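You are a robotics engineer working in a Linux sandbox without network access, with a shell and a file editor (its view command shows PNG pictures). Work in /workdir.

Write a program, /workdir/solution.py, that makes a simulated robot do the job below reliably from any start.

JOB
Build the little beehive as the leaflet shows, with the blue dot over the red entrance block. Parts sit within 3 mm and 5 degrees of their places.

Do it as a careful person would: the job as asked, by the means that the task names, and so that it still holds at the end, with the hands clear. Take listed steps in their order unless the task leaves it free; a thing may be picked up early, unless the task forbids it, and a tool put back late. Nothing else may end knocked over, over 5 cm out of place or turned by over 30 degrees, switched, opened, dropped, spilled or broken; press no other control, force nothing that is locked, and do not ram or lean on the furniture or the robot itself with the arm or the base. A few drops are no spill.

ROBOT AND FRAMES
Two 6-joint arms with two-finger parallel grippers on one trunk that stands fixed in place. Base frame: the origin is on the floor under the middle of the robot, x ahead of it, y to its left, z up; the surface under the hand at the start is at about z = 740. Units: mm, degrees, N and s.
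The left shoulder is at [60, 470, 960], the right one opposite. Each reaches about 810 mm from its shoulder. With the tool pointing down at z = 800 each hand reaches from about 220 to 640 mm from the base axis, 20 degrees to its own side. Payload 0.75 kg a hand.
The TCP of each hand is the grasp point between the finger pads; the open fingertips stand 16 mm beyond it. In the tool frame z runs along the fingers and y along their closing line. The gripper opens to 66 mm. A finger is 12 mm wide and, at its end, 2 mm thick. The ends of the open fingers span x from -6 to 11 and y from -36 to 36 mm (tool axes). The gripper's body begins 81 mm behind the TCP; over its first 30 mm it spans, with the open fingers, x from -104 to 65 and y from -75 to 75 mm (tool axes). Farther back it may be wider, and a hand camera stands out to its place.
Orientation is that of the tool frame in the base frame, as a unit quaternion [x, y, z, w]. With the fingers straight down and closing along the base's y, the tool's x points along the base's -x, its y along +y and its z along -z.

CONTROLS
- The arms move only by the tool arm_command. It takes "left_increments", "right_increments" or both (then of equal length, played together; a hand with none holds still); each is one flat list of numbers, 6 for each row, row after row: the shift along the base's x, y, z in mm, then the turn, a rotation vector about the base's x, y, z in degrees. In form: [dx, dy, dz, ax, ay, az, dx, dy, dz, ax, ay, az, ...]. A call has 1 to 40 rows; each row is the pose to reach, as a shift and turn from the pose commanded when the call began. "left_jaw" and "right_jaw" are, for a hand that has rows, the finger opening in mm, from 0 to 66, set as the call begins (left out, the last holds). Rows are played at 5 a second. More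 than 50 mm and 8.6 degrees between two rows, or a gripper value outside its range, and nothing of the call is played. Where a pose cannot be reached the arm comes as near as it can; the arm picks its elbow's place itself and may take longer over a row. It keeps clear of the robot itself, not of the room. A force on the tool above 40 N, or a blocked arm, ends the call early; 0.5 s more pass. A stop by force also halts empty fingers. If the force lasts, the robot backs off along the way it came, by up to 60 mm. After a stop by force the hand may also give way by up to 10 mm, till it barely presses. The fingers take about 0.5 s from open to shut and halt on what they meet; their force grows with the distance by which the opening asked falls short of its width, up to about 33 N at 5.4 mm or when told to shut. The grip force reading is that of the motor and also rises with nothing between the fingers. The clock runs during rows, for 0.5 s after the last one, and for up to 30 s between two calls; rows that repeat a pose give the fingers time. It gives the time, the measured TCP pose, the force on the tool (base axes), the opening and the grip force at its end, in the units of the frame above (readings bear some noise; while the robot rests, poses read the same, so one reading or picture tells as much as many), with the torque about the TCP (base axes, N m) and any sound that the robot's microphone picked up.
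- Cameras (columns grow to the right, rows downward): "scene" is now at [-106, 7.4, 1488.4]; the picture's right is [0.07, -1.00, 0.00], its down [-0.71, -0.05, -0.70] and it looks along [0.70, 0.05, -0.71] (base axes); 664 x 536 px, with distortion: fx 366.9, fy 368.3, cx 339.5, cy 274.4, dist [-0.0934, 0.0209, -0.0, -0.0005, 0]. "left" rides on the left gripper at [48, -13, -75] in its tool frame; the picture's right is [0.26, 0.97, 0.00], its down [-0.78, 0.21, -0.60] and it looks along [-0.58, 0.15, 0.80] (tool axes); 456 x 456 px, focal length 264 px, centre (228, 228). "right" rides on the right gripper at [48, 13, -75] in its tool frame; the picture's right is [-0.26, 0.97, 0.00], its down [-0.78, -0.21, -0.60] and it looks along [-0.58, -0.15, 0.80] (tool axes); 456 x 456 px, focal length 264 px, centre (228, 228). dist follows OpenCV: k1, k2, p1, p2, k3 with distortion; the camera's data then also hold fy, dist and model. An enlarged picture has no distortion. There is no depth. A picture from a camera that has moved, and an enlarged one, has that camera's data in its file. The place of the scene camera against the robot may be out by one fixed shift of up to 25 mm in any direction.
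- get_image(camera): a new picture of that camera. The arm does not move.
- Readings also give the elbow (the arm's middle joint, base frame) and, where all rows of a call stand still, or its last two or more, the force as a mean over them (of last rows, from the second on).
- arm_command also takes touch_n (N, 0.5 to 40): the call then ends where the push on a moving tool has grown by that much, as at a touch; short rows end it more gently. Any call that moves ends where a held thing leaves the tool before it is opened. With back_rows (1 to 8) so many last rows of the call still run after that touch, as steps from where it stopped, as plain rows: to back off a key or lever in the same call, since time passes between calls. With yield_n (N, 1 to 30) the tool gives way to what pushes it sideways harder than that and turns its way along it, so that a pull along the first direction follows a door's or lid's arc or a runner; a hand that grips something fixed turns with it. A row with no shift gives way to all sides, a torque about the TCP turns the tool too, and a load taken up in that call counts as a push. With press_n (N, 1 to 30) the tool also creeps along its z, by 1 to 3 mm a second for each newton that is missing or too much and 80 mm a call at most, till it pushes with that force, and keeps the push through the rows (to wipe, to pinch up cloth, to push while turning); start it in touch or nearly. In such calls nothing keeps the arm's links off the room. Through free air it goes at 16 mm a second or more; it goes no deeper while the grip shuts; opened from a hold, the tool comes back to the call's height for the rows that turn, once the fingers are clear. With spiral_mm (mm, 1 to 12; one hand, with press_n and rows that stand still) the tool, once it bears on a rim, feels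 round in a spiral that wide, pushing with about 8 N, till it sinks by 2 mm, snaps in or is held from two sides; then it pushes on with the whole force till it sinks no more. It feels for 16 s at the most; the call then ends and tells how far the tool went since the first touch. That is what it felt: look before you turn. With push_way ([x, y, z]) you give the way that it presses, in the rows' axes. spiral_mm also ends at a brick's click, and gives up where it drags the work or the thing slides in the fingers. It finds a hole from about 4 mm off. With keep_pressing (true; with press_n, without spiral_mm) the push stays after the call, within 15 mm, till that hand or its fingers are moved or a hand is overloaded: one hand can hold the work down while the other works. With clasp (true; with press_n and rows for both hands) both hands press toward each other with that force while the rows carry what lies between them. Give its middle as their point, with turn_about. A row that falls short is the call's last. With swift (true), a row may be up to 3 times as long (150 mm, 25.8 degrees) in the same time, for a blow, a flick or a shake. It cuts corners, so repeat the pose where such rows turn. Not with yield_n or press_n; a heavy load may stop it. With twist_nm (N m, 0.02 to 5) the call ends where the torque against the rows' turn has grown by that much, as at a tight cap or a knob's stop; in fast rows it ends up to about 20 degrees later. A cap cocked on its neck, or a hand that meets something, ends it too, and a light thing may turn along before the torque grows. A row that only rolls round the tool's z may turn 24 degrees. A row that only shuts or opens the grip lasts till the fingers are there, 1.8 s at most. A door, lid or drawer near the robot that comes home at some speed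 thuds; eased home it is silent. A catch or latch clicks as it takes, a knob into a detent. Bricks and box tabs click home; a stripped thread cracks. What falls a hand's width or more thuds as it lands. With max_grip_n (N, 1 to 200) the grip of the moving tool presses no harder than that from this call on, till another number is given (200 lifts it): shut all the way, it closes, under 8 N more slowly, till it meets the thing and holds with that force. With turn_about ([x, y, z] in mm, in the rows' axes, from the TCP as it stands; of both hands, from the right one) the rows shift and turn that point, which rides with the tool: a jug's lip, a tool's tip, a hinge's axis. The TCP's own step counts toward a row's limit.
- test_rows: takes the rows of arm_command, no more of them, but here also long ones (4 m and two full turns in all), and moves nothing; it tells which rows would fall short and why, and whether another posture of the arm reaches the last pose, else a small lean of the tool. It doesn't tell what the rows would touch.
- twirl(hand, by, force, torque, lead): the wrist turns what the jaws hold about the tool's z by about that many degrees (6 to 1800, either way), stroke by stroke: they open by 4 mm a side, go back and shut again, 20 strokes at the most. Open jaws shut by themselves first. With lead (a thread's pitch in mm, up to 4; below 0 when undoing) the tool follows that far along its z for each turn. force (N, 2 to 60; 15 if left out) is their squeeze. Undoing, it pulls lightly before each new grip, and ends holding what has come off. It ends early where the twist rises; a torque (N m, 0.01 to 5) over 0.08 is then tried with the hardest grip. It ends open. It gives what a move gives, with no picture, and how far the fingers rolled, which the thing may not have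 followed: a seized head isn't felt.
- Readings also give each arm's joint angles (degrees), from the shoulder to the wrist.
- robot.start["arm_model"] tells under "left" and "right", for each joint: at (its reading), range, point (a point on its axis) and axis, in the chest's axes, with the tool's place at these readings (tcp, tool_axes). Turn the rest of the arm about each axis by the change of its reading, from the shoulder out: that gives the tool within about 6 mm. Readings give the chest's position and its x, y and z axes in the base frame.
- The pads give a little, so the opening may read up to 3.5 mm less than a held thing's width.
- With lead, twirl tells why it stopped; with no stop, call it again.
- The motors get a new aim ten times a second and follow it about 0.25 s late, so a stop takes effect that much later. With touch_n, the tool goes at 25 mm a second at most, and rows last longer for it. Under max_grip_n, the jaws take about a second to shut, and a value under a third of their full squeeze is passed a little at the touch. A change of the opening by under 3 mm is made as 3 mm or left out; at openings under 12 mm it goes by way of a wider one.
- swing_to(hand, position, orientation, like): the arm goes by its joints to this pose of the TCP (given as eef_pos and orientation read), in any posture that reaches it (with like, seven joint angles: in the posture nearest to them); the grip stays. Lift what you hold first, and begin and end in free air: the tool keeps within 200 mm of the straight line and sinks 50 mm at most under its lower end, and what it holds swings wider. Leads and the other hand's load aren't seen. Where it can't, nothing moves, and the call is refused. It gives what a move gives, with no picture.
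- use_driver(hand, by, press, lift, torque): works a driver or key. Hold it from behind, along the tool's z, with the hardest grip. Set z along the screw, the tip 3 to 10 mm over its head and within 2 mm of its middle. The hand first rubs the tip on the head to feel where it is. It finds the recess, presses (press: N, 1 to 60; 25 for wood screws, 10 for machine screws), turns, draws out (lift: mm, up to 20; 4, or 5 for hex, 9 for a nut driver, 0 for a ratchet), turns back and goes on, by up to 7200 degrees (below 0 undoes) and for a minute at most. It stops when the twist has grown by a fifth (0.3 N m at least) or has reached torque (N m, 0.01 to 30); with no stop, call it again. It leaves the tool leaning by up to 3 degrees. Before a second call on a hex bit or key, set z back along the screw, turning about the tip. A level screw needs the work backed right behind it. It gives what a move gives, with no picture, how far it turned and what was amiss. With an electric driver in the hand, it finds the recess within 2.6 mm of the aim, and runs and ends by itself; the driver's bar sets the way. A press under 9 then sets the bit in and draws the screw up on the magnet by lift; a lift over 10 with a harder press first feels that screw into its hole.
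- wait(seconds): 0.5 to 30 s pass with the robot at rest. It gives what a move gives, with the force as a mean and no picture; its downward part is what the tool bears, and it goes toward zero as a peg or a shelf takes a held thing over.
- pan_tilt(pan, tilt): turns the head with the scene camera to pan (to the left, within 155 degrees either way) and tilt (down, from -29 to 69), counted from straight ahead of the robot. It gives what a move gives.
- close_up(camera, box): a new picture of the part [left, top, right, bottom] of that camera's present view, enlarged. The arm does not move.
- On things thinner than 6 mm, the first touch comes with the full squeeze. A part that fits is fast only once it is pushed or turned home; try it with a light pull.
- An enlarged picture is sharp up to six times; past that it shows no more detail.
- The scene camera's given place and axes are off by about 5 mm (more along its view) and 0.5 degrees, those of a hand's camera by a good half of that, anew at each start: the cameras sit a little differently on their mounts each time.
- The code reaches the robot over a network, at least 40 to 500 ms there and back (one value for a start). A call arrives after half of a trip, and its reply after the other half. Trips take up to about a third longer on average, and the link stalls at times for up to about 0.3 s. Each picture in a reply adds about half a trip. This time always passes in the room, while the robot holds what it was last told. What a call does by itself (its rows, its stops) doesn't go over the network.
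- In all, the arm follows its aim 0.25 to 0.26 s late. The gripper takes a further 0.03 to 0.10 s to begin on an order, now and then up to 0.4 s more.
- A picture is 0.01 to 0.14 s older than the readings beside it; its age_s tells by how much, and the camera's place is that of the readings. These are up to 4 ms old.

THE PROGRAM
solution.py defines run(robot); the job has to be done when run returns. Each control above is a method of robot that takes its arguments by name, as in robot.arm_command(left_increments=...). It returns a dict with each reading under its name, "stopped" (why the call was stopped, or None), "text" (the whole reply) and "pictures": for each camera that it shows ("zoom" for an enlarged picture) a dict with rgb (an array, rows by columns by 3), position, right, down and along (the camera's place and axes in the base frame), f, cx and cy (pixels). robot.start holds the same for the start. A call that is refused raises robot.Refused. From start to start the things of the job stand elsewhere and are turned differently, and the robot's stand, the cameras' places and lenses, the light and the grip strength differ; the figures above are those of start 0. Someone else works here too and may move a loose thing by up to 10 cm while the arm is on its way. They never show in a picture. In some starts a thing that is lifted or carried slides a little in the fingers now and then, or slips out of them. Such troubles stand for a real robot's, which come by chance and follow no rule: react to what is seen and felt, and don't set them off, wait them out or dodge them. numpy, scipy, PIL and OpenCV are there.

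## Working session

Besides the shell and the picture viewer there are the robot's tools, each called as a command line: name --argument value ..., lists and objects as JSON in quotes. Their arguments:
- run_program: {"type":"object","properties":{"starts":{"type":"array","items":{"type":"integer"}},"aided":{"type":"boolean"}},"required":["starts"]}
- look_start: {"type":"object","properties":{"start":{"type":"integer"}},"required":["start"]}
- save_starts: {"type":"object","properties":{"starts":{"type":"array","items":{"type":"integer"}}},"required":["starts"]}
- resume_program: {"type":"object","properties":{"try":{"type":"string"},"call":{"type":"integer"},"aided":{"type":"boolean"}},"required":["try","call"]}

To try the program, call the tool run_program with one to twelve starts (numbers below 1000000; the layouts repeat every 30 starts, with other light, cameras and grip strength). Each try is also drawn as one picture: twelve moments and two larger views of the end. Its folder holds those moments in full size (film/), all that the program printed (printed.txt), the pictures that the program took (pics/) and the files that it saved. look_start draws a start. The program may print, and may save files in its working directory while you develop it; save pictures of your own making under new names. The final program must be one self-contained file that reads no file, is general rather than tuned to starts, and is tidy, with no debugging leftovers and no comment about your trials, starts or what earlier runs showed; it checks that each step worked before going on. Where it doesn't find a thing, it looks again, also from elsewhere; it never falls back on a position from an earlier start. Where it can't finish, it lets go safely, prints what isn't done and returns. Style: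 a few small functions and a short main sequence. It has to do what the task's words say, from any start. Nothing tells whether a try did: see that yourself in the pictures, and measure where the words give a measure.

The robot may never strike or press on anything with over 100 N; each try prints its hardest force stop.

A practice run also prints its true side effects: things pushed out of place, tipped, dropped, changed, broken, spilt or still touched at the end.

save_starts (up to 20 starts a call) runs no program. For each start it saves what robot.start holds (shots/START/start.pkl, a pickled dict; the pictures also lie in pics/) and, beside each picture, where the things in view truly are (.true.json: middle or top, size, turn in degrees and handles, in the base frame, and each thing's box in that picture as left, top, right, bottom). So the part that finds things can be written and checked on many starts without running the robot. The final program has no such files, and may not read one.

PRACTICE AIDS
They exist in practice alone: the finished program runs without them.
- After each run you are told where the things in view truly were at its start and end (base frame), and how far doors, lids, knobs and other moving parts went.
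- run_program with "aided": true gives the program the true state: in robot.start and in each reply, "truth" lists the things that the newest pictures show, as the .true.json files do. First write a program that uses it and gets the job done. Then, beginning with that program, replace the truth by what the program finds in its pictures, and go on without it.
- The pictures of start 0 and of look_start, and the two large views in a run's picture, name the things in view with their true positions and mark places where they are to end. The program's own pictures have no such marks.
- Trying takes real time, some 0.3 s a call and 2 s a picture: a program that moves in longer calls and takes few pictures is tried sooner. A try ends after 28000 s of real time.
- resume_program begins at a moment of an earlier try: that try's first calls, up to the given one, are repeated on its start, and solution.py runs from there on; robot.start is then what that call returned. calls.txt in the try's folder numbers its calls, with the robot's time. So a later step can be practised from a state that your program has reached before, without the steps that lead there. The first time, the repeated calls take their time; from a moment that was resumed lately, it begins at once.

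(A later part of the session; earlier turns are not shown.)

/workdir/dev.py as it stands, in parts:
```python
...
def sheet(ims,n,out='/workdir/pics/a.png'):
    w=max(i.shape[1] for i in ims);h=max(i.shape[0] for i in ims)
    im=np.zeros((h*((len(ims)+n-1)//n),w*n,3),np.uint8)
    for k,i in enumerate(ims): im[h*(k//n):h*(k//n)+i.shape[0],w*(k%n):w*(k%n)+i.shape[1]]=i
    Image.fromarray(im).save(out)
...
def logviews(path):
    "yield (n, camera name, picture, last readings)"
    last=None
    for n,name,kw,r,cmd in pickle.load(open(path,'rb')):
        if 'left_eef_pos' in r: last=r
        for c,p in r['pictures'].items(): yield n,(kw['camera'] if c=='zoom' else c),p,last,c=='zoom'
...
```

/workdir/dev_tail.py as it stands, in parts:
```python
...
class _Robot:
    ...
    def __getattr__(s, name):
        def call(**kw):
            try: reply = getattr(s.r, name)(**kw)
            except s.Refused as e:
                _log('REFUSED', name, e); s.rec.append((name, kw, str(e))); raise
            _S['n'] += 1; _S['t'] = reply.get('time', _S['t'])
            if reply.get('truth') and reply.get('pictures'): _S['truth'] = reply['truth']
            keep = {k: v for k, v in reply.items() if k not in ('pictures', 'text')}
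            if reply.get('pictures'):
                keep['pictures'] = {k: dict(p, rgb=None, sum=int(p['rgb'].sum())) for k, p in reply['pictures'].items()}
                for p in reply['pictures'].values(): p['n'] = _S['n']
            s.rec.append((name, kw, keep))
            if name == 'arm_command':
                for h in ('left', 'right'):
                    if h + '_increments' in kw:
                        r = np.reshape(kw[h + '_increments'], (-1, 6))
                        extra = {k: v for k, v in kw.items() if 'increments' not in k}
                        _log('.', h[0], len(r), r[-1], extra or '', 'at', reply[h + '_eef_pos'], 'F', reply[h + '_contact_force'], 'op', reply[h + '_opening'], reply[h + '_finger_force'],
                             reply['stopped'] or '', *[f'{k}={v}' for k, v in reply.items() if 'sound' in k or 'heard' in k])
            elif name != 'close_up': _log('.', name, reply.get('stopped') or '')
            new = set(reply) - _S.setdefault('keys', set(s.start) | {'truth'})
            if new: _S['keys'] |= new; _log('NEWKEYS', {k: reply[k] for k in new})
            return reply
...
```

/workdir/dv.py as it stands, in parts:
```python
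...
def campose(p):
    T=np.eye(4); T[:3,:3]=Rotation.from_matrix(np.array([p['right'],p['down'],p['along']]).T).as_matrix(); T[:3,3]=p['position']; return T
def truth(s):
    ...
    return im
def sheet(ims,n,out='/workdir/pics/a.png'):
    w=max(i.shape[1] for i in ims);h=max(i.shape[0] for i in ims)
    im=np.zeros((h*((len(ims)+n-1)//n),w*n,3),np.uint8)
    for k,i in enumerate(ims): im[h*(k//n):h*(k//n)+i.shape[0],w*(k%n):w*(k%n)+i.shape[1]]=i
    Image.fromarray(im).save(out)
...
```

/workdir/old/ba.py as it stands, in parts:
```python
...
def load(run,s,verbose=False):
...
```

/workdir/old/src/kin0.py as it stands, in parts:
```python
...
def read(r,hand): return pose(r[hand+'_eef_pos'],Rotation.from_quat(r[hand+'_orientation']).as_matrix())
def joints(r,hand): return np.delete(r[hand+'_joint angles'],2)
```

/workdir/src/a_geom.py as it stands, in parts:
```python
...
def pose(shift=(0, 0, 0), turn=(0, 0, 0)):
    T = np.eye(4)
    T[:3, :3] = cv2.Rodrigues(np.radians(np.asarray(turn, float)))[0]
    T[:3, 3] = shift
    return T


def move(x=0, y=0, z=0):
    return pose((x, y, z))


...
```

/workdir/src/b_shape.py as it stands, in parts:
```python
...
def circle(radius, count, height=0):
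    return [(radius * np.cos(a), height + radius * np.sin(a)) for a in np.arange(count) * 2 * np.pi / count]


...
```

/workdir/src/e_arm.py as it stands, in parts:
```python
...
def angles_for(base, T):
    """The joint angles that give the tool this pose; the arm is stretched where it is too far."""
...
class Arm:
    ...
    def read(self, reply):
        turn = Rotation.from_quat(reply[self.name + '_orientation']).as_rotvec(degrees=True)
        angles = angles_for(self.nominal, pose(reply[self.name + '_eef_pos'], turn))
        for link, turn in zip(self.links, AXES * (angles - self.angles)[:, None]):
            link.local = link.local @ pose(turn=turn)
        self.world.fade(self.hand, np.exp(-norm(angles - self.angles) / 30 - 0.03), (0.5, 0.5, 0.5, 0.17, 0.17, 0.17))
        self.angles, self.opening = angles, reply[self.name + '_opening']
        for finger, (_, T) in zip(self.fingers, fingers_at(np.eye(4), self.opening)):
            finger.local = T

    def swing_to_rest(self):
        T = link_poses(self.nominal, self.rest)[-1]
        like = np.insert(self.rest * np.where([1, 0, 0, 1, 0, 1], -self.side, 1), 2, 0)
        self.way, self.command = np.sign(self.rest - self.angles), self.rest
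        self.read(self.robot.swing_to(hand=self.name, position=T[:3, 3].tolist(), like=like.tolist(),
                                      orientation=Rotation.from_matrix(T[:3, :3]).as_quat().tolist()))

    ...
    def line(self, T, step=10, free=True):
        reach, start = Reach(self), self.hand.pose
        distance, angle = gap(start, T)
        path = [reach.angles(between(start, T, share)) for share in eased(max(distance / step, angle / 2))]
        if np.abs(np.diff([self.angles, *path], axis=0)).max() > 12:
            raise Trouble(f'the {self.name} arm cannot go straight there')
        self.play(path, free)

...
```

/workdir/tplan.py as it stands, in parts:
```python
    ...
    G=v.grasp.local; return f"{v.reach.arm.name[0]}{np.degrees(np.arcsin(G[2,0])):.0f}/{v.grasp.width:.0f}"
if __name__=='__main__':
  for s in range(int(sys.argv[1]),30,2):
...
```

```bash
cd /workdir && cat > lg.sh <<'EOF'
#!/bin/bash
# lg.sh run from to [all]
f=$(ls -d /workdir/runs/*$1)/log.txt
if [ -z "$4" ]; then awk -v a=${2:-0} -v b=${3:-99999} '$1+0>=a && $1+0<=b' $f | grep -v -E 'NEWKEYS|\. [lr] 2 \[|> travel|< sink 1|settled' ; else awk -v a=$2 -v b=$3 '$1+0>=a && $1+0<=b' $f | grep -v NEWKEYS; fi | sed -E 's/ +/ /g; s/\[ /[/g; s/ \]/]/g' | cut -c1-260
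EOF
chmod +x lg.sh; ./lg.sh 008_start4 99 330 | grep -v '> sink'; tail -19 runs/008_start4/log.txt | cut -c1-200
```

```text
 100 463 . l 5 [-5.5 -1.2 -11.8 0.9 0.2 -0.2] at [424.8, 180.6, 796.4] F [1.2, -0.3, 2.9] op 13.8 33.4 
 101 465 . l 5 [-0.2 -0.4 -11.3 0. 0. -0.6] at [425.1, 180.2, 787.4] F [2.6, -1.5, 5.2] op 13.8 32.8 
 101 465 > let_go left G(15,[0. 0. 12.],tilt 10,side 0)
 102 466 . l 3 [0. 0. 0. -0. -0. 0.] {'left_jaw': 29.0} at [424.4, 181.3, 784.3] F [-0.5, 1.3, 1.9] op 28.8 0.0 
 103 469 . l 9 [14.7 -0.5 59. -0.4 -1.1 0.4] at [430.6, 179.3, 827.8] F [1.6, -1.1, -4.7] op 28.8 0.1 
 106 469 = track floor 0.60 [0.49, 0.64, 0.62] [450.3 228.5 740.7] [0.1 0.1 -23.6] d [0.1 -0. 0. 0. 0. 0.] TRUE d=[-8.1 4.1 -6.8] yaw -23.0 tilt 0 z [740.0, 792.0]
 106 469 = track block 0.53 [0.36, 0.75, 0.67] [428.5 175.6 763.1] [0. -0. -23.7] d [0.1 0.1 -0.1 -0. 0. -0.1] TRUE d=[-7.5 4.4 1.1] yaw -23.0 tilt 0 z [764.0, 779.0]
 106 469 < fit_part cpu 6.0
 106 469 > fit_part box
 106 469 > choose_plan box
 106 469 < choose_plan P(0.2 V(left 0.2 G(7.2,[4. 61.4 95.],tilt 0,side 0)) - V(left 0.1 G(7.2,[4. 61.4 95.],tilt 0,side 0)) [450.3 228.5 778.9] [0.1 0.1 -23.6]) cpu 0.3
 106 469 > pick box V(left 0.2 G(7.2,[4. 61.4 95.],tilt 0,side 0))
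 106 469 > close_on left box G(7.2,[4. 61.4 95.],tilt 0,side 0)
 107 473 . l 3 [0. 0. 0. -0. -0. 0.] {'left_jaw': 26.0} at [431.1, 179.5, 828.8] F [1.7, -1.8, -3.9] op 25.9 0.0 
 108 477 . l 19 [121.9 316.7 56.1 -8. -12.2 -61.7] at [560.1, 491.2, 900.4] F [1.3, -0.6, 3.9] op 25.9 0.0 
 110 477 = track box 0.81 [0.83, 0.8] [505.8 488.5 739.8] [-0.1 0.1 -85.6] d [-0.2 0.2 -0.1 -0. 0. 0.] TRUE d=[-7.7 3.6 0.2] yaw -86.0 tilt 0 z [740.0, 850.0]
 111 480 . l 6 [0.3 -6.7 -31.5 0.1 0.9 0.3] at [561.0, 489.9, 869.3] F [1.2, 0.3, 3.1] op 25.9 0.0 
 120 488 = track box 0.81 [0.82, 0.8] [505.8 488.6 739.7] [-0.1 0.1 -85.6] d [-0. 0. -0. -0. 0. 0.] TRUE d=[-7.7 3.6 0.3] yaw -86.0 tilt 0 z [740.0, 850.0]
 121 491 . l 5 [-2.2 -5.8 -37. 0.1 1.4 0.4] at [561.1, 490.2, 848.2] F [2.0, 1.5, 2.7] op 25.9 0.0 
 124 495 . l 3 [0. 0. 0. -0. -0. -0.] {'left_jaw': 0.0} at [559.5, 489.8, 845.2] F [-11.1, -1.3, 0.5] op 6.6 32.9 
 125 497 . l 5 [1.6 -0.1 33.2 -0.1 -1.3 -0.3] at [557.8, 489.7, 859.9] F [2.0, -1.2, -9.0] op 6.6 33.3 
 125 497 > place box V(left 0.1 G(7.2,[4. 61.4 95.],tilt 0,side 0))
 125 497 > viewpoint right
 126 506 . r 40 [120.5 -119.8 -89.1 78.6 53.3 -102.1] at [263.9, -63.9, 849.0] F [-0.2, 1.7, -4.5] op 66.0 0.0 
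 127 515 . r 40 [103.3 16.5 79.2 -12.4 -55.7 160.4] at [364.0, -42.3, 922.5] F [-0.1, -0.2, -4.7] op 66.0 0.1 
 128 520 . r 23 [99.2 -26.3 83.8 16.7 43. -40.7] at [467.0, -65.1, 1003.8] F [-1.4, -0.7, -4.4] op 66.0 0.1 
 129 526 . l 21 [-91.9 -210.6 44.4 -0.7 6. 62.] at [473.6, 285.6, 924.1] F [0.1, 1.4, -0.2] op 6.6 33.3 
 129 526 > aim left 36.51 2.00
 132 526 = track floor 0.57 [0.63, 0.54, 0.57] [450.3 228.5 740.7] [0.1 0. -23.6] d [0. -0.1 0. -0. -0. 0.] TRUE d=[-8.1 4.2 -6.9] yaw -23.0 tilt 0 z [740.0, 792.0]
 132 526 = track box 0.81 [0.81, 0.84, 0.77] [452.7 228.3 816.9] [1.1 -0.6 -23.6] d [0.8 1.1 -0.8 0.9 -0.3 0.2] TRUE d=[-7.6 3.6 0.1] yaw -23.0 tilt 1 z [815.0, 930.0]
 143 537 = track floor 0.56 [0.56, 0.54, 0.57] [450.3 228.4 740.7] [0.1 0. -23.6] d [0. -0.1 0. -0. -0. -0.] TRUE d=[-8.1 4.3 -6.9] yaw -23.0 tilt 0 z [740.0, 792.0]
 143 537 = track box 0.81 [0.81, 0.83, 0.78] [450.6 227.8 815.] [0.1 -0.2 -23.7] d [-0.1 0.1 0.1 0.1 0. 0.1] TRUE d=[-7.3 4.4 0.] yaw -24.0 tilt 0 z [815.0, 926.0]
 152 551 . l 7 [0.3 6.1 -18.9 0.4 0.4 0.5] at [472.5, 286.7, 906.5] F [-1.2, -0.2, -0.2] op 6.6 33.0 
 152 551 > insert left
 152 551 > aim left 21.00 1.00
 155 551 = track floor 0.51 [0.53, 0.5, 0.52] [450.2 228.4 740.7] [0.1 0. -23.6] d [-0.1 -0. 0. 0. -0. 0.] TRUE d=[-8. 4.3 -6.9] yaw -23.0 tilt 0 z [740.0, 792.0]
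 155 551 = track box 0.83 [0.81, 0.84, 0.82] [449.3 228.5 800.] [0.2 0. -23.8] d [0. 0.1 -0.3 0. -0.1 -0.] TRUE d=[-8.1 3.9 -0.] yaw -24.0 tilt 0 z [800.0, 911.0]
 161 560 . l 3 [0.6 -0. -4.1 0. -0.2 0.1] at [475.5, 285.9, 904.3] F [1.0, -1.4, 0.7] op 6.6 32.6 
 169 570 . l 5 [-3.3 -4.3 -20.2 0.6 1.8 -0.5] at [474.1, 286.6, 895.2] F [1.4, -0.5, 0.4] op 6.6 32.5 
 170 572 . l 5 [-0.6 0.3 -10.6 0. 0. 0.] at [473.8, 286.7, 886.1] F [2.0, -0.1, 0.8] op 6.6 33.6 
 170 572 > let_go left G(7.2,[4. 61.4 95.],tilt 0,side 0)
 171 574 . l 3 [0. 0. 0. -0. -0. -0.] {'left_jaw': 21.2} at [473.1, 286.5, 886.2] F [-3.9, 2.8, 1.3] op 21.6 0.1 
 172 576 . l 9 [1.6 4.5 62.3 -0.7 -1. 0.3] at [470.6, 286.8, 934.7] F [0.4, -1.3, -5.8] op 21.6 0.0 
 175 576 = track floor 0.70 [0.73, 0.68, 0.7] [450.1 228.5 740.7] [0.1 0. -23.5] d [-0.1 -0. -0. -0. -0. 0.] TRUE d=[-7.9 4.2 -6.9] yaw -23.0 tilt 0 z [740.0, 792.0]
 175 576 = track box 0.81 [0.79, 0.82, 0.8] [450.7 228. 779.4] [0.1 0.1 -23.6] d [0. 0. 0. 0. -0. -0.] TRUE d=[-7.6 4.3 0.6] yaw -23.0 tilt 0 z [780.0, 890.0]
 175 576 < place cpu 6.8
 175 576 < fit_part cpu 8.4
 175 576 > fit_part board
 175 576 > choose_plan board
 175 576 < choose_plan P(0.4 V(left 0.4 G(24,[0. 0. 19.],tilt 10,side 0)) - V(left 0.1 G(24,[0. 0. 19.],tilt 10,side 0)) [450.7 227.8 885.4] [0.1 0.1 -23.6]) cpu 6.4
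 175 576 > pick board V(left 0.4 G(24,[0. 0. 19.],tilt 10,side 0))
 175 576 > close_on left board G(24,[0. 0. 19.],tilt 10,side 0)
 176 587 . l 3 [0. 0. 0. -0. 0. 0.] {'left_jaw': 44.0} at [470.8, 287.3, 934.7] F [1.0, -0.1, -4.3] op 43.6 0.0 
 177 592 . l 24 [-157.1 -311.9 -123.5 1.1 16.2 68.] at [317.3, -18.5, 820.4] F [-4.9, 8.3, 1.7] op 43.6 0.0 
 179 592 = track board 0.78 [0.89, 0.73] [313.5 -35.1 740.] [-0. -0. -89.1] d [-0. 0.1 -0. -0. -0. -0.] TRUE d=[-6.5 4.1 -0.] yaw -89.0 tilt 0 z [740.0, 768.0]
 180 595 . l 5 [-1.9 -2.4 -25.4 0.7 0.5 0.5] at [316.1, -19.2, 794.0] F [-6.3, 11.0, 1.6] op 43.6 0.1 
 189 603 = track board 0.78 [0.9, 0.71] [313.5 -35.1 740.] [-0.1 -0. -89.] d [0. -0. -0. -0. 0. 0.1] TRUE d=[-6.5 4.1 -0.] yaw -89.0 tilt 0 z [740.0, 768.0]
 190 606 . l 5 [-2.2 -5.6 -23.1 -0.6 -0.2 -0.2] at [312.5, -24.6, 773.5] F [-4.1, 5.7, 3.1] op 43.6 0.1 
 196 613 . l 3 [0. 0. 0. -0. 0. -0.] {'left_jaw': 0.0} at [312.4, -22.7, 771.0] F [4.2, -6.3, 0.0] op 22.6 33.0 
 197 615 . l 5 [-0.5 2.2 21.8 0.1 0.2 -0.1] at [311.2, -19.9, 788.5] F [0.5, -0.8, -5.4] op 22.6 33.5 
 197 615 > place board V(left 0.1 G(24,[0. 0. 19.],tilt 10,side 0))
 197 615 > viewpoint right
 198 617 . r 4 [-3.7 6.7 49.3 0.1 0. 0.8] at [471.1, -61.7, 1052.8] F [-0.7, -0.9, -5.4] op 66.0 0.0 
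 199 625 . l 33 [122. 262.6 136.4 1.2 2.8 64.2] at [441.1, 237.7, 947.8] F [2.2, -0.1, 3.1] op 22.3 31.4 
 199 625 > aim left 26.27 2.00
 202 625 = track floor 0.69 [0.0, 0.66, 0.7] [450.2 228.5 740.7] [0.1 0. -23.5] d [0.1 0.1 -0. -0. -0. -0.] TRUE d=[-8. 4.1 -6.9] yaw -23.0 tilt 0 z [740.0, 792.0]
 202 625 = track board 0.70 [0.87, 0.69, 0.59] [450.9 226.9 912.8] [-0.6 -0.6 -23.2] d [-1.3 -0.1 -5.7 -0.3 0.2 0.4] TRUE d=[-7.9 3.9 -0.8] yaw -23.0 tilt 1 z [911.0, 942.0]
 211 638 . l 7 [-2.8 -3.2 -14.7 0.2 0. -0.4] at [441.5, 237.6, 932.8] F [1.5, -0.6, 3.5] op 22.3 32.0 
 211 638 > insert left
 211 638 > aim left 11.00 1.00
 214 638 = track floor 0.68 [0.0, 0.68, 0.68] [450.3 228.4 740.7] [0.1 0. -23.6] d [0.1 -0.1 -0. -0. -0. 0.] TRUE d=[-8.1 4.2 -6.9] yaw -23.0 tilt 0 z [740.0, 792.0]
 214 638 = track board 0.72 [0.87, 0.72, 0.63] [451.1 227.3 897.7] [0.2 0.2 -23.6] d [0. -0.1 -0. 0.1 -0.1 -0.1] TRUE d=[-8.2 4.8 -0.7] yaw -23.0 tilt 0 z [897.0, 926.0]
 223 652 . l 3 [-2.7 1.2 -7.3 0.2 0.7 -0.1] at [441.9, 238.4, 928.4] F [-3.7, 0.1, 1.2] op 22.3 31.8 
 231 661 . l 4 [-4.6 -2.3 -11.3 0.2 0.2 -0.4] at [443.0, 238.2, 922.1] F [1.6, -0.1, 3.0] op 22.3 32.5 
 232 662 > let_go left G(24,[0. 0. 19.],tilt 10,side 0)
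 233 664 . l 3 [0. 0. 0. 0. 0. -0.] {'left_jaw': 38.0} at [441.8, 238.5, 919.4] F [2.0, -1.0, 2.9] op 38.3 0.1 
 234 667 . l 9 [0.3 9.7 62.5 -1. -1.6 0.4] at [435.5, 244.6, 968.2] F [0.5, -0.1, -5.5] op 38.3 0.0 
 237 667 = track floor 0.65 [0.88, 0.67, 0.63] [450.2 228.5 740.7] [0.1 0. -23.6] d [-0.1 0. -0. -0. 0. -0.] TRUE d=[-8. 4.2 -6.8] yaw -23.0 tilt 0 z [740.0, 792.0]
 237 667 = track board 0.76 [0.88, 0.76, 0.62] [451.6 228. 884.8] [0.1 0. -23.5] d [-0. 0. -0. 0. -0. 0.] TRUE d=[-7.6 4.1 0.2] yaw -23.0 tilt 0 z [885.0, 913.0]
 237 667 < place cpu 5.9
 237 667 < fit_part cpu 13.2
 237 667 > fit_part roof
 237 667 > choose_plan roof
 237 667 < choose_plan P(1.2 V(left 1.0 G(16.4,[0. 0. 66.],tilt -10,side 0)) - V(left 0.2 G(16.4,[0. 0. 66.],tilt -10,side 0)) [450.8 227.9 879.4] [0. 0.1 -23.6]) cpu 0.3
 237 667 > pick roof V(left 1.0 G(16.4,[0. 0. 66.],tilt -10,side 0))
 237 667 > close_on left roof G(16.4,[0. 0. 66.],tilt -10,side 0)
 238 671 . l 3 [0. 0. 0. 0. 0. -0.] {'left_jaw': 36.0} at [436.1, 245.8, 968.2] F [-0.1, 0.2, -4.7] op 35.3 0.1 
 239 680 . l 40 [-101.6 253.8 -95.3 10.3 -36.1 -162.3] at [337.9, 497.3, 886.1] F [7.6, 0.7, -1.4] op 35.3 0.1 
 240 683 . l 12 [-38.4 22.7 -16. 1.2 -6.7 -30.3] at [300.2, 519.5, 871.3] F [7.5, 2.0, -0.5] op 35.3 0.0 
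 242 683 = track roof 0.46 [0.56, 0.42] [302.2 510.8 739.7] [0.1 0. -87.6] d [-0. 0.1 -0. 0. -0. -0.1] TRUE d=[-8.1 3.2 0.3] yaw -87.0 tilt 0 z [740.0, 816.0]
 243 687 . l 6 [-4.2 -8.2 -34.7 -0.5 1.6 -0.5] at [295.9, 514.9, 839.5] F [0.7, 1.4, 3.6] op 35.3 0.0 
 249 691 = track roof 0.44 [0.54, 0.41] [302.1 510.8 739.7] [0.2 0. -87.6] d [-0. -0. 0. 0. -0. 0.] TRUE d=[-8. 3.2 0.3] yaw -87.0 tilt 0 z [740.0, 816.0]
 250 695 . l 5 [-5. -5.2 -25.9 0.2 0.6 -0.1] at [296.6, 511.0, 817.4] F [1.0, 0.5, 3.0] op 35.3 0.1 
 252 697 . l 3 [0. 0. 0. -0. -0. 0.] {'left_jaw': 0.0} at [297.3, 510.4, 817.2] F [-4.7, -3.6, 1.9] op 17.4 32.9 
 253 699 . l 5 [1.4 -0.4 26. 0. -0.9 -0.] at [296.3, 508.7, 838.4] F [-0.4, -0.7, -7.3] op 17.4 32.8 
 253 699 > place roof V(left 0.2 G(16.4,[0. 0. 66.],tilt -10,side 0))
 253 699 > viewpoint right
 254 705 . r 25 [-48.3 76.7 -14.2 4.2 -84.8 32.7] at [420.2, 13.5, 1052.4] F [-6.0, -5.5, 0.5] op 66.0 0.0 
 255 711 . l 26 [141.1 -283.2 173.2 -0.9 6.1 61.] at [443.5, 232.9, 1008.6] F [-8.7, 5.8, -4.3] op 17.4 33.1 
 255 711 > aim left 55.67 2.00
 258 711 = track floor 0.63 [0.0, 0.62, 0.63] [450.4 228.5 740.7] [0.1 0. -23.6] d [0.1 0.1 0. -0. 0. 0.] TRUE d=[-8.2 4.1 -6.9] yaw -23.0 tilt 0 z [740.0, 792.0]
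 258 711 = track roof 0.51 [0.66, 0.4, 0.5] [449. 228.2 932.8] [-0. 0.8 -23.6] d [-0.5 -0.4 0.2 0. 0.1 0.2] TRUE d=[-7.5 4. 0.2] yaw -24.0 tilt 1 z [931.0, 1011.0]
 267 726 . l 8 [3.4 3.8 -18. 0.2 -0.1 0.7] at [444.8, 232.6, 994.8] F [0.8, -1.5, 1.0] op 17.4 32.6 
 268 728 . l 7 [0.2 0.6 -16.6 0.1 -0.1 0.1] at [444.3, 233.7, 977.5] F [0.6, -0.3, 1.2] op 17.4 32.7 
 268 728 > insert left
 268 728 > aim left 23.00 1.00
 271 728 = track floor 0.66 [0.0, 0.65, 0.66] [450.2 228.5 740.7] [0.1 0. -23.5] d [-0.1 -0.1 -0. -0. -0. 0.] TRUE d=[-8.1 4.2 -6.8] yaw -23.0 tilt 0 z [740.0, 792.0]
 271 728 = track roof 0.52 [0.68, 0.36, 0.54] [450.7 228.1 901.4] [0.2 0.1 -23.8] d [0.2 -0.2 -0.3 0.1 0.1 -0.1] TRUE d=[-7.7 4. 0.6] yaw -24.0 tilt 0 z [902.0, 979.0]
 280 741 . l 3 [-1.6 0.3 -13.3 0.6 1.3 0.2] at [445.5, 233.3, 977.0] F [3.1, -0.7, 1.4] op 17.4 33.3 
 288 751 . l 5 [-2.7 2.2 -22. 1.2 1.6 -0.6] at [444.5, 234.2, 969.0] F [0.1, -2.3, 1.9] op 17.4 33.1 
 288 751 < sink 0.00 cpu 0.0
 289 753 . l 5 [2. -2.3 24.1 -1. -0.9 0.] at [444.8, 233.7, 978.5] F [-1.8, -0.3, -6.3] op 17.4 33.0 
 289 753 > aim left 23.00 1.00
 292 753 = track floor 0.64 [0.0, 0.61, 0.66] [450.3 228.5 740.7] [0.1 0. -23.6] d [0. 0. 0. -0. -0. -0.] TRUE d=[-8.1 4.2 -6.9] yaw -23.0 tilt 0 z [740.0, 792.0]
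 292 753 = track roof 0.54 [0.68, 0.4, 0.56] [451.2 228.4 902.7] [0.3 0.2 -23.6] d [0.2 -0.1 0.2 0.1 -0.1 0.1] TRUE d=[-7.2 3.9 1.3] yaw -24.0 tilt 0 z [903.0, 980.0]
 300 765 . l 3 [0.3 0.3 -4.1 0.1 0. 0.3] at [444.2, 233.4, 974.4] F [3.0, -0.6, 1.7] op 17.4 33.1 
 307 774 . l 5 [2.7 3.1 -17.4 0.4 0.9 0.6] at [444.6, 232.4, 967.9] F [0.5, -1.2, 1.6] op 17.4 32.7 
 308 776 . l 6 [0.5 1.6 -13.1 0.3 0.4 0.8] at [444.0, 233.1, 954.8] F [1.2, -0.3, 2.4] op 17.4 33.1 
 308 776 > let_go left G(16.4,[0. 0. 66.],tilt -10,side 0)
 309 777 . l 3 [0. 0. 0. 0. 0. 0.] {'left_jaw': 30.4} at [444.4, 233.5, 954.5] F [2.4, -1.3, 2.3] op 30.4 0.1 
 310 780 . l 8 [-8.8 -1.9 63.4 -1.1 -1.9 -1.] at [437.2, 236.0, 1005.0] F [1.9, 0.1, -4.4] op 30.4 0.1 
 313 780 = track floor 0.60 [0.63, 0.54, 0.62] [450.3 228.5 740.7] [0.1 0. -23.6] d [0. -0. -0. -0. -0. -0.] TRUE d=[-8.1 4.2 -6.8] yaw -23.0 tilt 0 z [740.0, 792.0]
 313 780 = track roof 0.57 [0.63, 0.48, 0.59] [449.7 226.7 874.6] [0.6 0.1 -23.7] d [0. 0.1 -0.2 0. 0. -0.] TRUE d=[-7.6 4.6 0.4] yaw -24.0 tilt 0 z [875.0, 951.0]
 313 780 < place cpu 8.8
 313 780 > choose_plan roof
 313 780 < choose_plan P(0.4 V(left 0.2 G(16.4,[0. 0. 66.],tilt -10,side 0)) - V(left 0.2 G(16.4,[0. 0. 66.],tilt -10,side 0)) [451. 227.8 879.4] [0. 0.1 -23.6]) cpu 0.3
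 313 780 > pick roof V(left 0.2 G(16.4,[0. 0. 66.],tilt -10,side 0))
 313 780 > close_on left roof G(16.4,[0. 0. 66.],tilt -10,side 0)
 314 785 . l 3 [0. 0. 0. 0. -0. -0.] {'left_jaw': 36.0} at [437.3, 235.6, 1006.1] F [-0.4, -0.5, -4.3] op 36.4 0.0 
 317 786 = track floor 0.62 [0.61, 0.62] [450.2 228.5 740.7] [0.1 0. -23.6] d [-0.1 -0. 0. -0. 0. 0.] TRUE d=[-8. 4.2 -6.8] yaw -23.0 tilt 0 z [740.0, 792.0]
 317 786 = track roof 0.59 [0.62, 0.58] [449.7 226.7 874.6] [0.5 0.1 -23.7] d [0.1 0. -0. -0.1 -0. -0.] TRUE d=[-7.6 4.6 0.4] yaw -24.0 tilt 0 z [875.0, 951.0]
 318 790 . l 5 [6. -2.3 -26.1 0.1 -0.2 0.5] at [439.0, 232.8, 974.6] F [1.2, 0.3, 3.1] op 36.4 0.0 
 321 791 = track floor 0.62 [0.64, 0.61] [450.1 228.5 740.7] [0.1 0. -23.6] d [-0.1 -0. 0. -0. 0. 0.] TRUE d=[-7.9 4.2 -6.8] yaw -23.0 tilt 0 z [740.0, 792.0]
 321 791 = track roof 0.59 [0.64, 0.57] [449.5 226.9 874.6] [0.5 0.2 -23.7] d [-0.1 0. -0. -0. 0.1 0.] TRUE d=[-7.5 4.5 0.4] yaw -24.0 tilt 0 z [875.0, 951.0]
 322 795 . l 5 [5.5 -1.1 -32.2 0.8 1.2 -0.4] at [442.6, 232.3, 951.4] F [1.0, -1.5, 4.6] op 36.4 0.0 
 326 800 . l 3 [0. 0. 0. 0. 0. 0.] {'left_jaw': 0.0} at [441.9, 232.5, 950.9] F [8.8, -3.8, -0.7] op 17.4 33.3 
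 327 803 . l 10 [-1.4 0.2 64.4 -0.2 -0.5 -1.1] at [438.6, 233.0, 1007.2] F [-0.9, -0.2, -6.6] op 17.4 33.2 
 327 803 > place roof V(left 0.2 G(16.4,[0. 0. 66.],tilt -10,side 0))
 327 803 > viewpoint right
 328 810 . r 25 [42.6 -4.3 -5.1 -4.5 85.5 -34.3] at [457.2, 13.7, 1045.3] F [-11.9, -7.8, -1.9] op 66.0 0.1 
 329 811 > aim left 55.70 2.00
    raise Trouble(f'the {part.name} does not sit in its place')
<run_path>.Trouble: the roof does not sit in its place

 422   928 left errors [-1.1  0.  -0.3  3.5 -0.8 -0.9] base [ 4.2 -6.  -0.4  0.2  0.1  0. ] sag [0.08, -0.82, -0.86, 0.24, -0.02, 0.09] fric [0.31, 0.63, 0.31, 0.02, 0.02, 0.11]
 422   928 right errors [-0.6 -0.   0.3  1.4 -2.4 -0.4] base [-1.  -4.8  1.3 -0.  -0.1 -0. ] sag [-0.02, -1.08, -0.96, 0.37, 0.2, 0.3] fric [0.31, 0.55, 0.35, 0.12, 0.1, 0.23]
 422   928 END roof [450.7 228.5 873.9] [  0.5  -0.  -23.9] rel [  1.1   0.6 133.1] [ 0.4  0.  -0.2]
 422   928 END feeder [ 343.4 -224.6  740.2] [ 0.   0.  76.5] rel [  84.6 -457.8    0.7] [  0.1   0.2 100.2]
 422   928 END leaflet [748.2 203.5 740. ] [ -0.  -0. -84.] rel [283.5  96.7  -1.3] [ -0.1  -0.1 -60.3]
 422   928 END box [450.1 228.2 779.3] [  0.1  -0.  -23.7] rel [ 0.7 -0.1 38.6] [-0.1  0.1  0. ]
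 422   928 END rack [508.5 -67.7 739.6] [  0.   -0.  -81.5] rel [ 172.8 -247.9   -0.7] [ -0.1  -0.1 -57.9]
 422   928 END floor [449.7 228.7 740.7] [  0.2  -0.1 -23.7] rel [0. 0. 0.] [ 0.  0. -0.]
 422   928 END board [450.7 228.2 884.8] [  0.   -0.  -23.6] rel [  1.3   0.3 144.1] [-0.1  0.   0.1]
 422   928 END block [427.7 175.7 763.3] [  0.   -0.1 -23.6] rel [  1.2 -57.3  22.7] [-0.1 -0.1  0.1]
 422   928 END screen [ 538.2 -178.   740. ] [ 0.   0.  98.5] rel [ 244.3 -337.    -0.1] [  0.1   0.1 122.1]
 422   928 END frame [ 517.5 -127.4  751.7] [  0.   -0.2 -81.6] rel [ 205.  -298.9   11.6] [ -0.1  -0.3 -57.9]
 422   928 END frame [511.7 -87.7 751.7] [  0.1  -0.2 -81.6] rel [ 183.8 -264.9   11.5] [ -0.1  -0.3 -57.9]
 422   928 END frame [505.7 -48.1 751.8] [  0.   -0.1 -81.6] rel [ 162.4 -231.    11.5] [ -0.1  -0.2 -57.9]
 422   928 END frame [499.9  -8.6 751.7] [  0.1  -0.1 -81.6] rel [ 141.3 -197.1   11.4] [ -0.1  -0.2 -57.9]
 422   928 END frame [493.9  31.2 751.7] [  0.   -0.  -81.6] rel [ 119.7 -163.1   11.3] [ -0.1  -0.1 -57.9]
```

```bash
cd /workdir && cat > fr.py <<'EOF'
exec(open('dv.py').read())
def records(run):
    rec=pickle.load(open(run+'/rec.pkl','rb')); out=[]; cmd={}; q={}
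    for name,kw,r in rec:
        if not isinstance(r,dict) or 'left_eef_pos' not in r: continue
        for h,side in (('left',1),('right',-1)):
            N=move(60,470*side,960)
            T=pose(r[h+'_eef_pos'],Rotation.from_quat(r[h+'_orientation']).as_rotvec(degrees=True)); a=angles_for(N,T)
            j=np.delete(r[h+'_joint angles'],2)*np.where([1,0,0,1,0,1],-side,1)
            if name=='swing_to' and kw['hand']==h: cmd[h]=pose(kw['position'],Rotation.from_quat(kw['orientation']).as_rotvec(degrees=True))
            if h+'_increments' in kw:
                rows=np.reshape(kw[h+'_increments'],(-1,6)); C=[]
                for row in rows:
                    U=pose(turn=row[3:])@cmd[h]; U[:3,3]=cmd[h][:3,3]+row[:3]; C.append(U)
                out.append(dict(h=h,run=run,n=len(rows),c0=angles_for(N,cmd[h]),C=np.array([angles_for(N,U) for U in C]),q0=q[h],q=a,j=j,T=T,grip=r[h+'_finger_force'],op=r[h+'_opening'],F=r[h+'_contact_force'],M=r[h+'_wrist_torque'],jaw=h+'_jaw' in kw))
                cmd[h]=C[-1]
            q[h]=a
    return out
if __name__=='__main__':
    import matplotlib; matplotlib.use('Agg'); import matplotlib.pyplot as plt
    fig,ax=plt.subplots(3,6,figsize=(22,12))
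    for i,run in enumerate(sorted(glob.glob('runs/008_*'))):
        R=[r for r in records(run) if r['h']=='left' and not r['jaw']]
        print(np.std([r['q']-r['j'] for r in R],0),np.mean([r['q']-r['j'] for r in R],0))
        for k in range(6):
            for sel,c in ((lambda r:r['n']==2,'b'),(lambda r:r['n']>2,'r')):
                S=[r for r in R if sel(r) and not (r['grip']>10 and (r['op']<8 or 16<r['op']<19))]
                ax[i,k].plot([np.clip(r['q'][k]-r['q0'][k],-1,1) for r in S],[r['C'][-1,k]-r['q'][k] for r in S],c+'.')
            ax[i,k].grid()
    plt.tight_layout(); plt.savefig('pics/a.png',dpi=80)
EOF
python fr.py
```

```text
Traceback (most recent call last):
  File "/workdir/fr.py", line 20, in <module>
    import matplotlib; matplotlib.use('Agg'); import matplotlib.pyplot as plt
    ^^^^^^^^^^^^^^^^^
ModuleNotFoundError: No module named 'matplotlib'
```

View /workdir/pics/a.png

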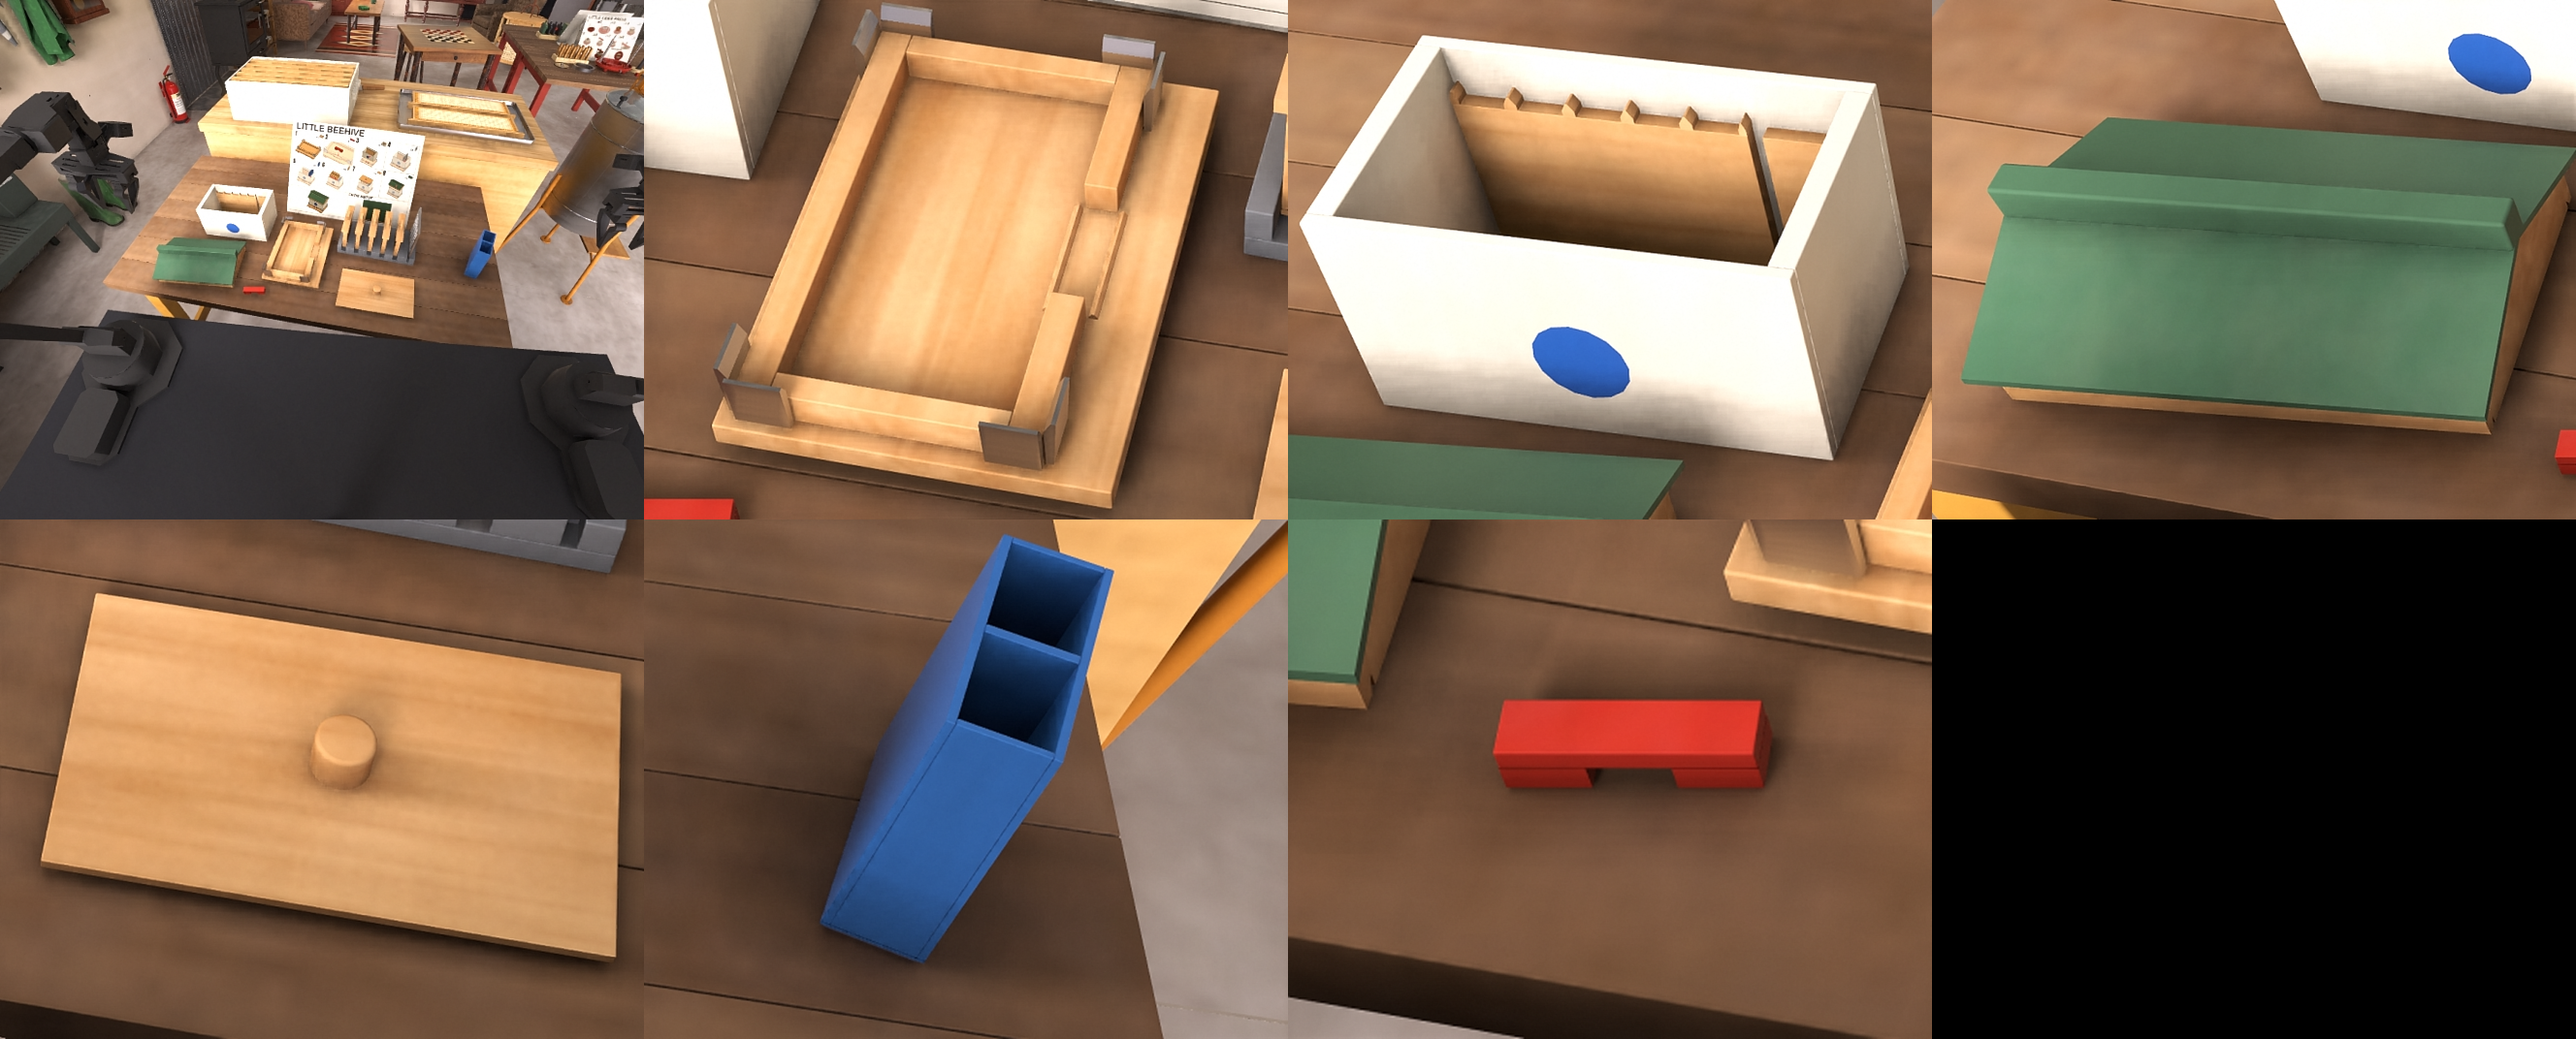

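```bash
cd /workdir && python - <<'EOF'
s=open('fr.py').read()
s=s[:s.index("if __name__")]+'''
def plot(series,xr,yr,w=260,h=260):
    im=np.full((h,w,3),255,np.uint8); P=lambda x,y:(int((x-xr[0])/(xr[1]-xr[0])*(w-1)),int((yr[1]-y)/(yr[1]-yr[0])*(h-1)))
    for y in np.arange(-5,5,.5): cv2.line(im,P(xr[0],y),P(xr[1],y),(0,0,0) if y==0 else (210,210,210))
    cv2.line(im,P(0,yr[0]),P(0,yr[1]),(0,0,0)); cv2.rectangle(im,(0,0),(w-1,h-1),(0,0,0))
    for xs,ys,c in series:
        for x,y in zip(xs,ys): cv2.circle(im,P(x,y),1,c,-1)
    return im
if __name__=='__main__':
    ims=[]
    for i,run in enumerate(sorted(glob.glob('runs/008_*'))):
        R=[r for r in records(run) if r['h']=='left' and not r['jaw']]
        print(np.std([r['q']-r['j'] for r in R],0),np.mean([r['q']-r['j'] for r in R],0))
        for k in range(6):
            ser=[]
            for sel,c in ((lambda r:r['n']==2,(0,0,255)),(lambda r:r['n']>2,(255,0,0))):
                S=[r for r in R if sel(r) and not (r['grip']>10 and (r['op']<8 or 16<r['op']<19))]
                ser.append(([np.clip(r['q'][k]-r['q0'][k],-1,1) for r in S],[r['C'][-1,k]-r['q'][k] for r in S],c))
            ims.append(plot(ser,(-1.1,1.1),(-1.8,.2) if k in (1,2) else (-1,1)))
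    sheet(ims,6)
'''
open('fr.py','w').write(s)
EOF
python fr.py
```

```text
[0.04 0.05 0.08 0.08 0.09 0.08] [-0.   -0.1   0.11  0.   -0.01 -0.05]
[0.04 0.04 0.06 0.06 0.07 0.08] [ 0.   -0.1   0.11  0.   -0.05 -0.05]
[0.04 0.04 0.06 0.07 0.07 0.08] [ 0.   -0.1   0.12  0.03 -0.05 -0.06]
```

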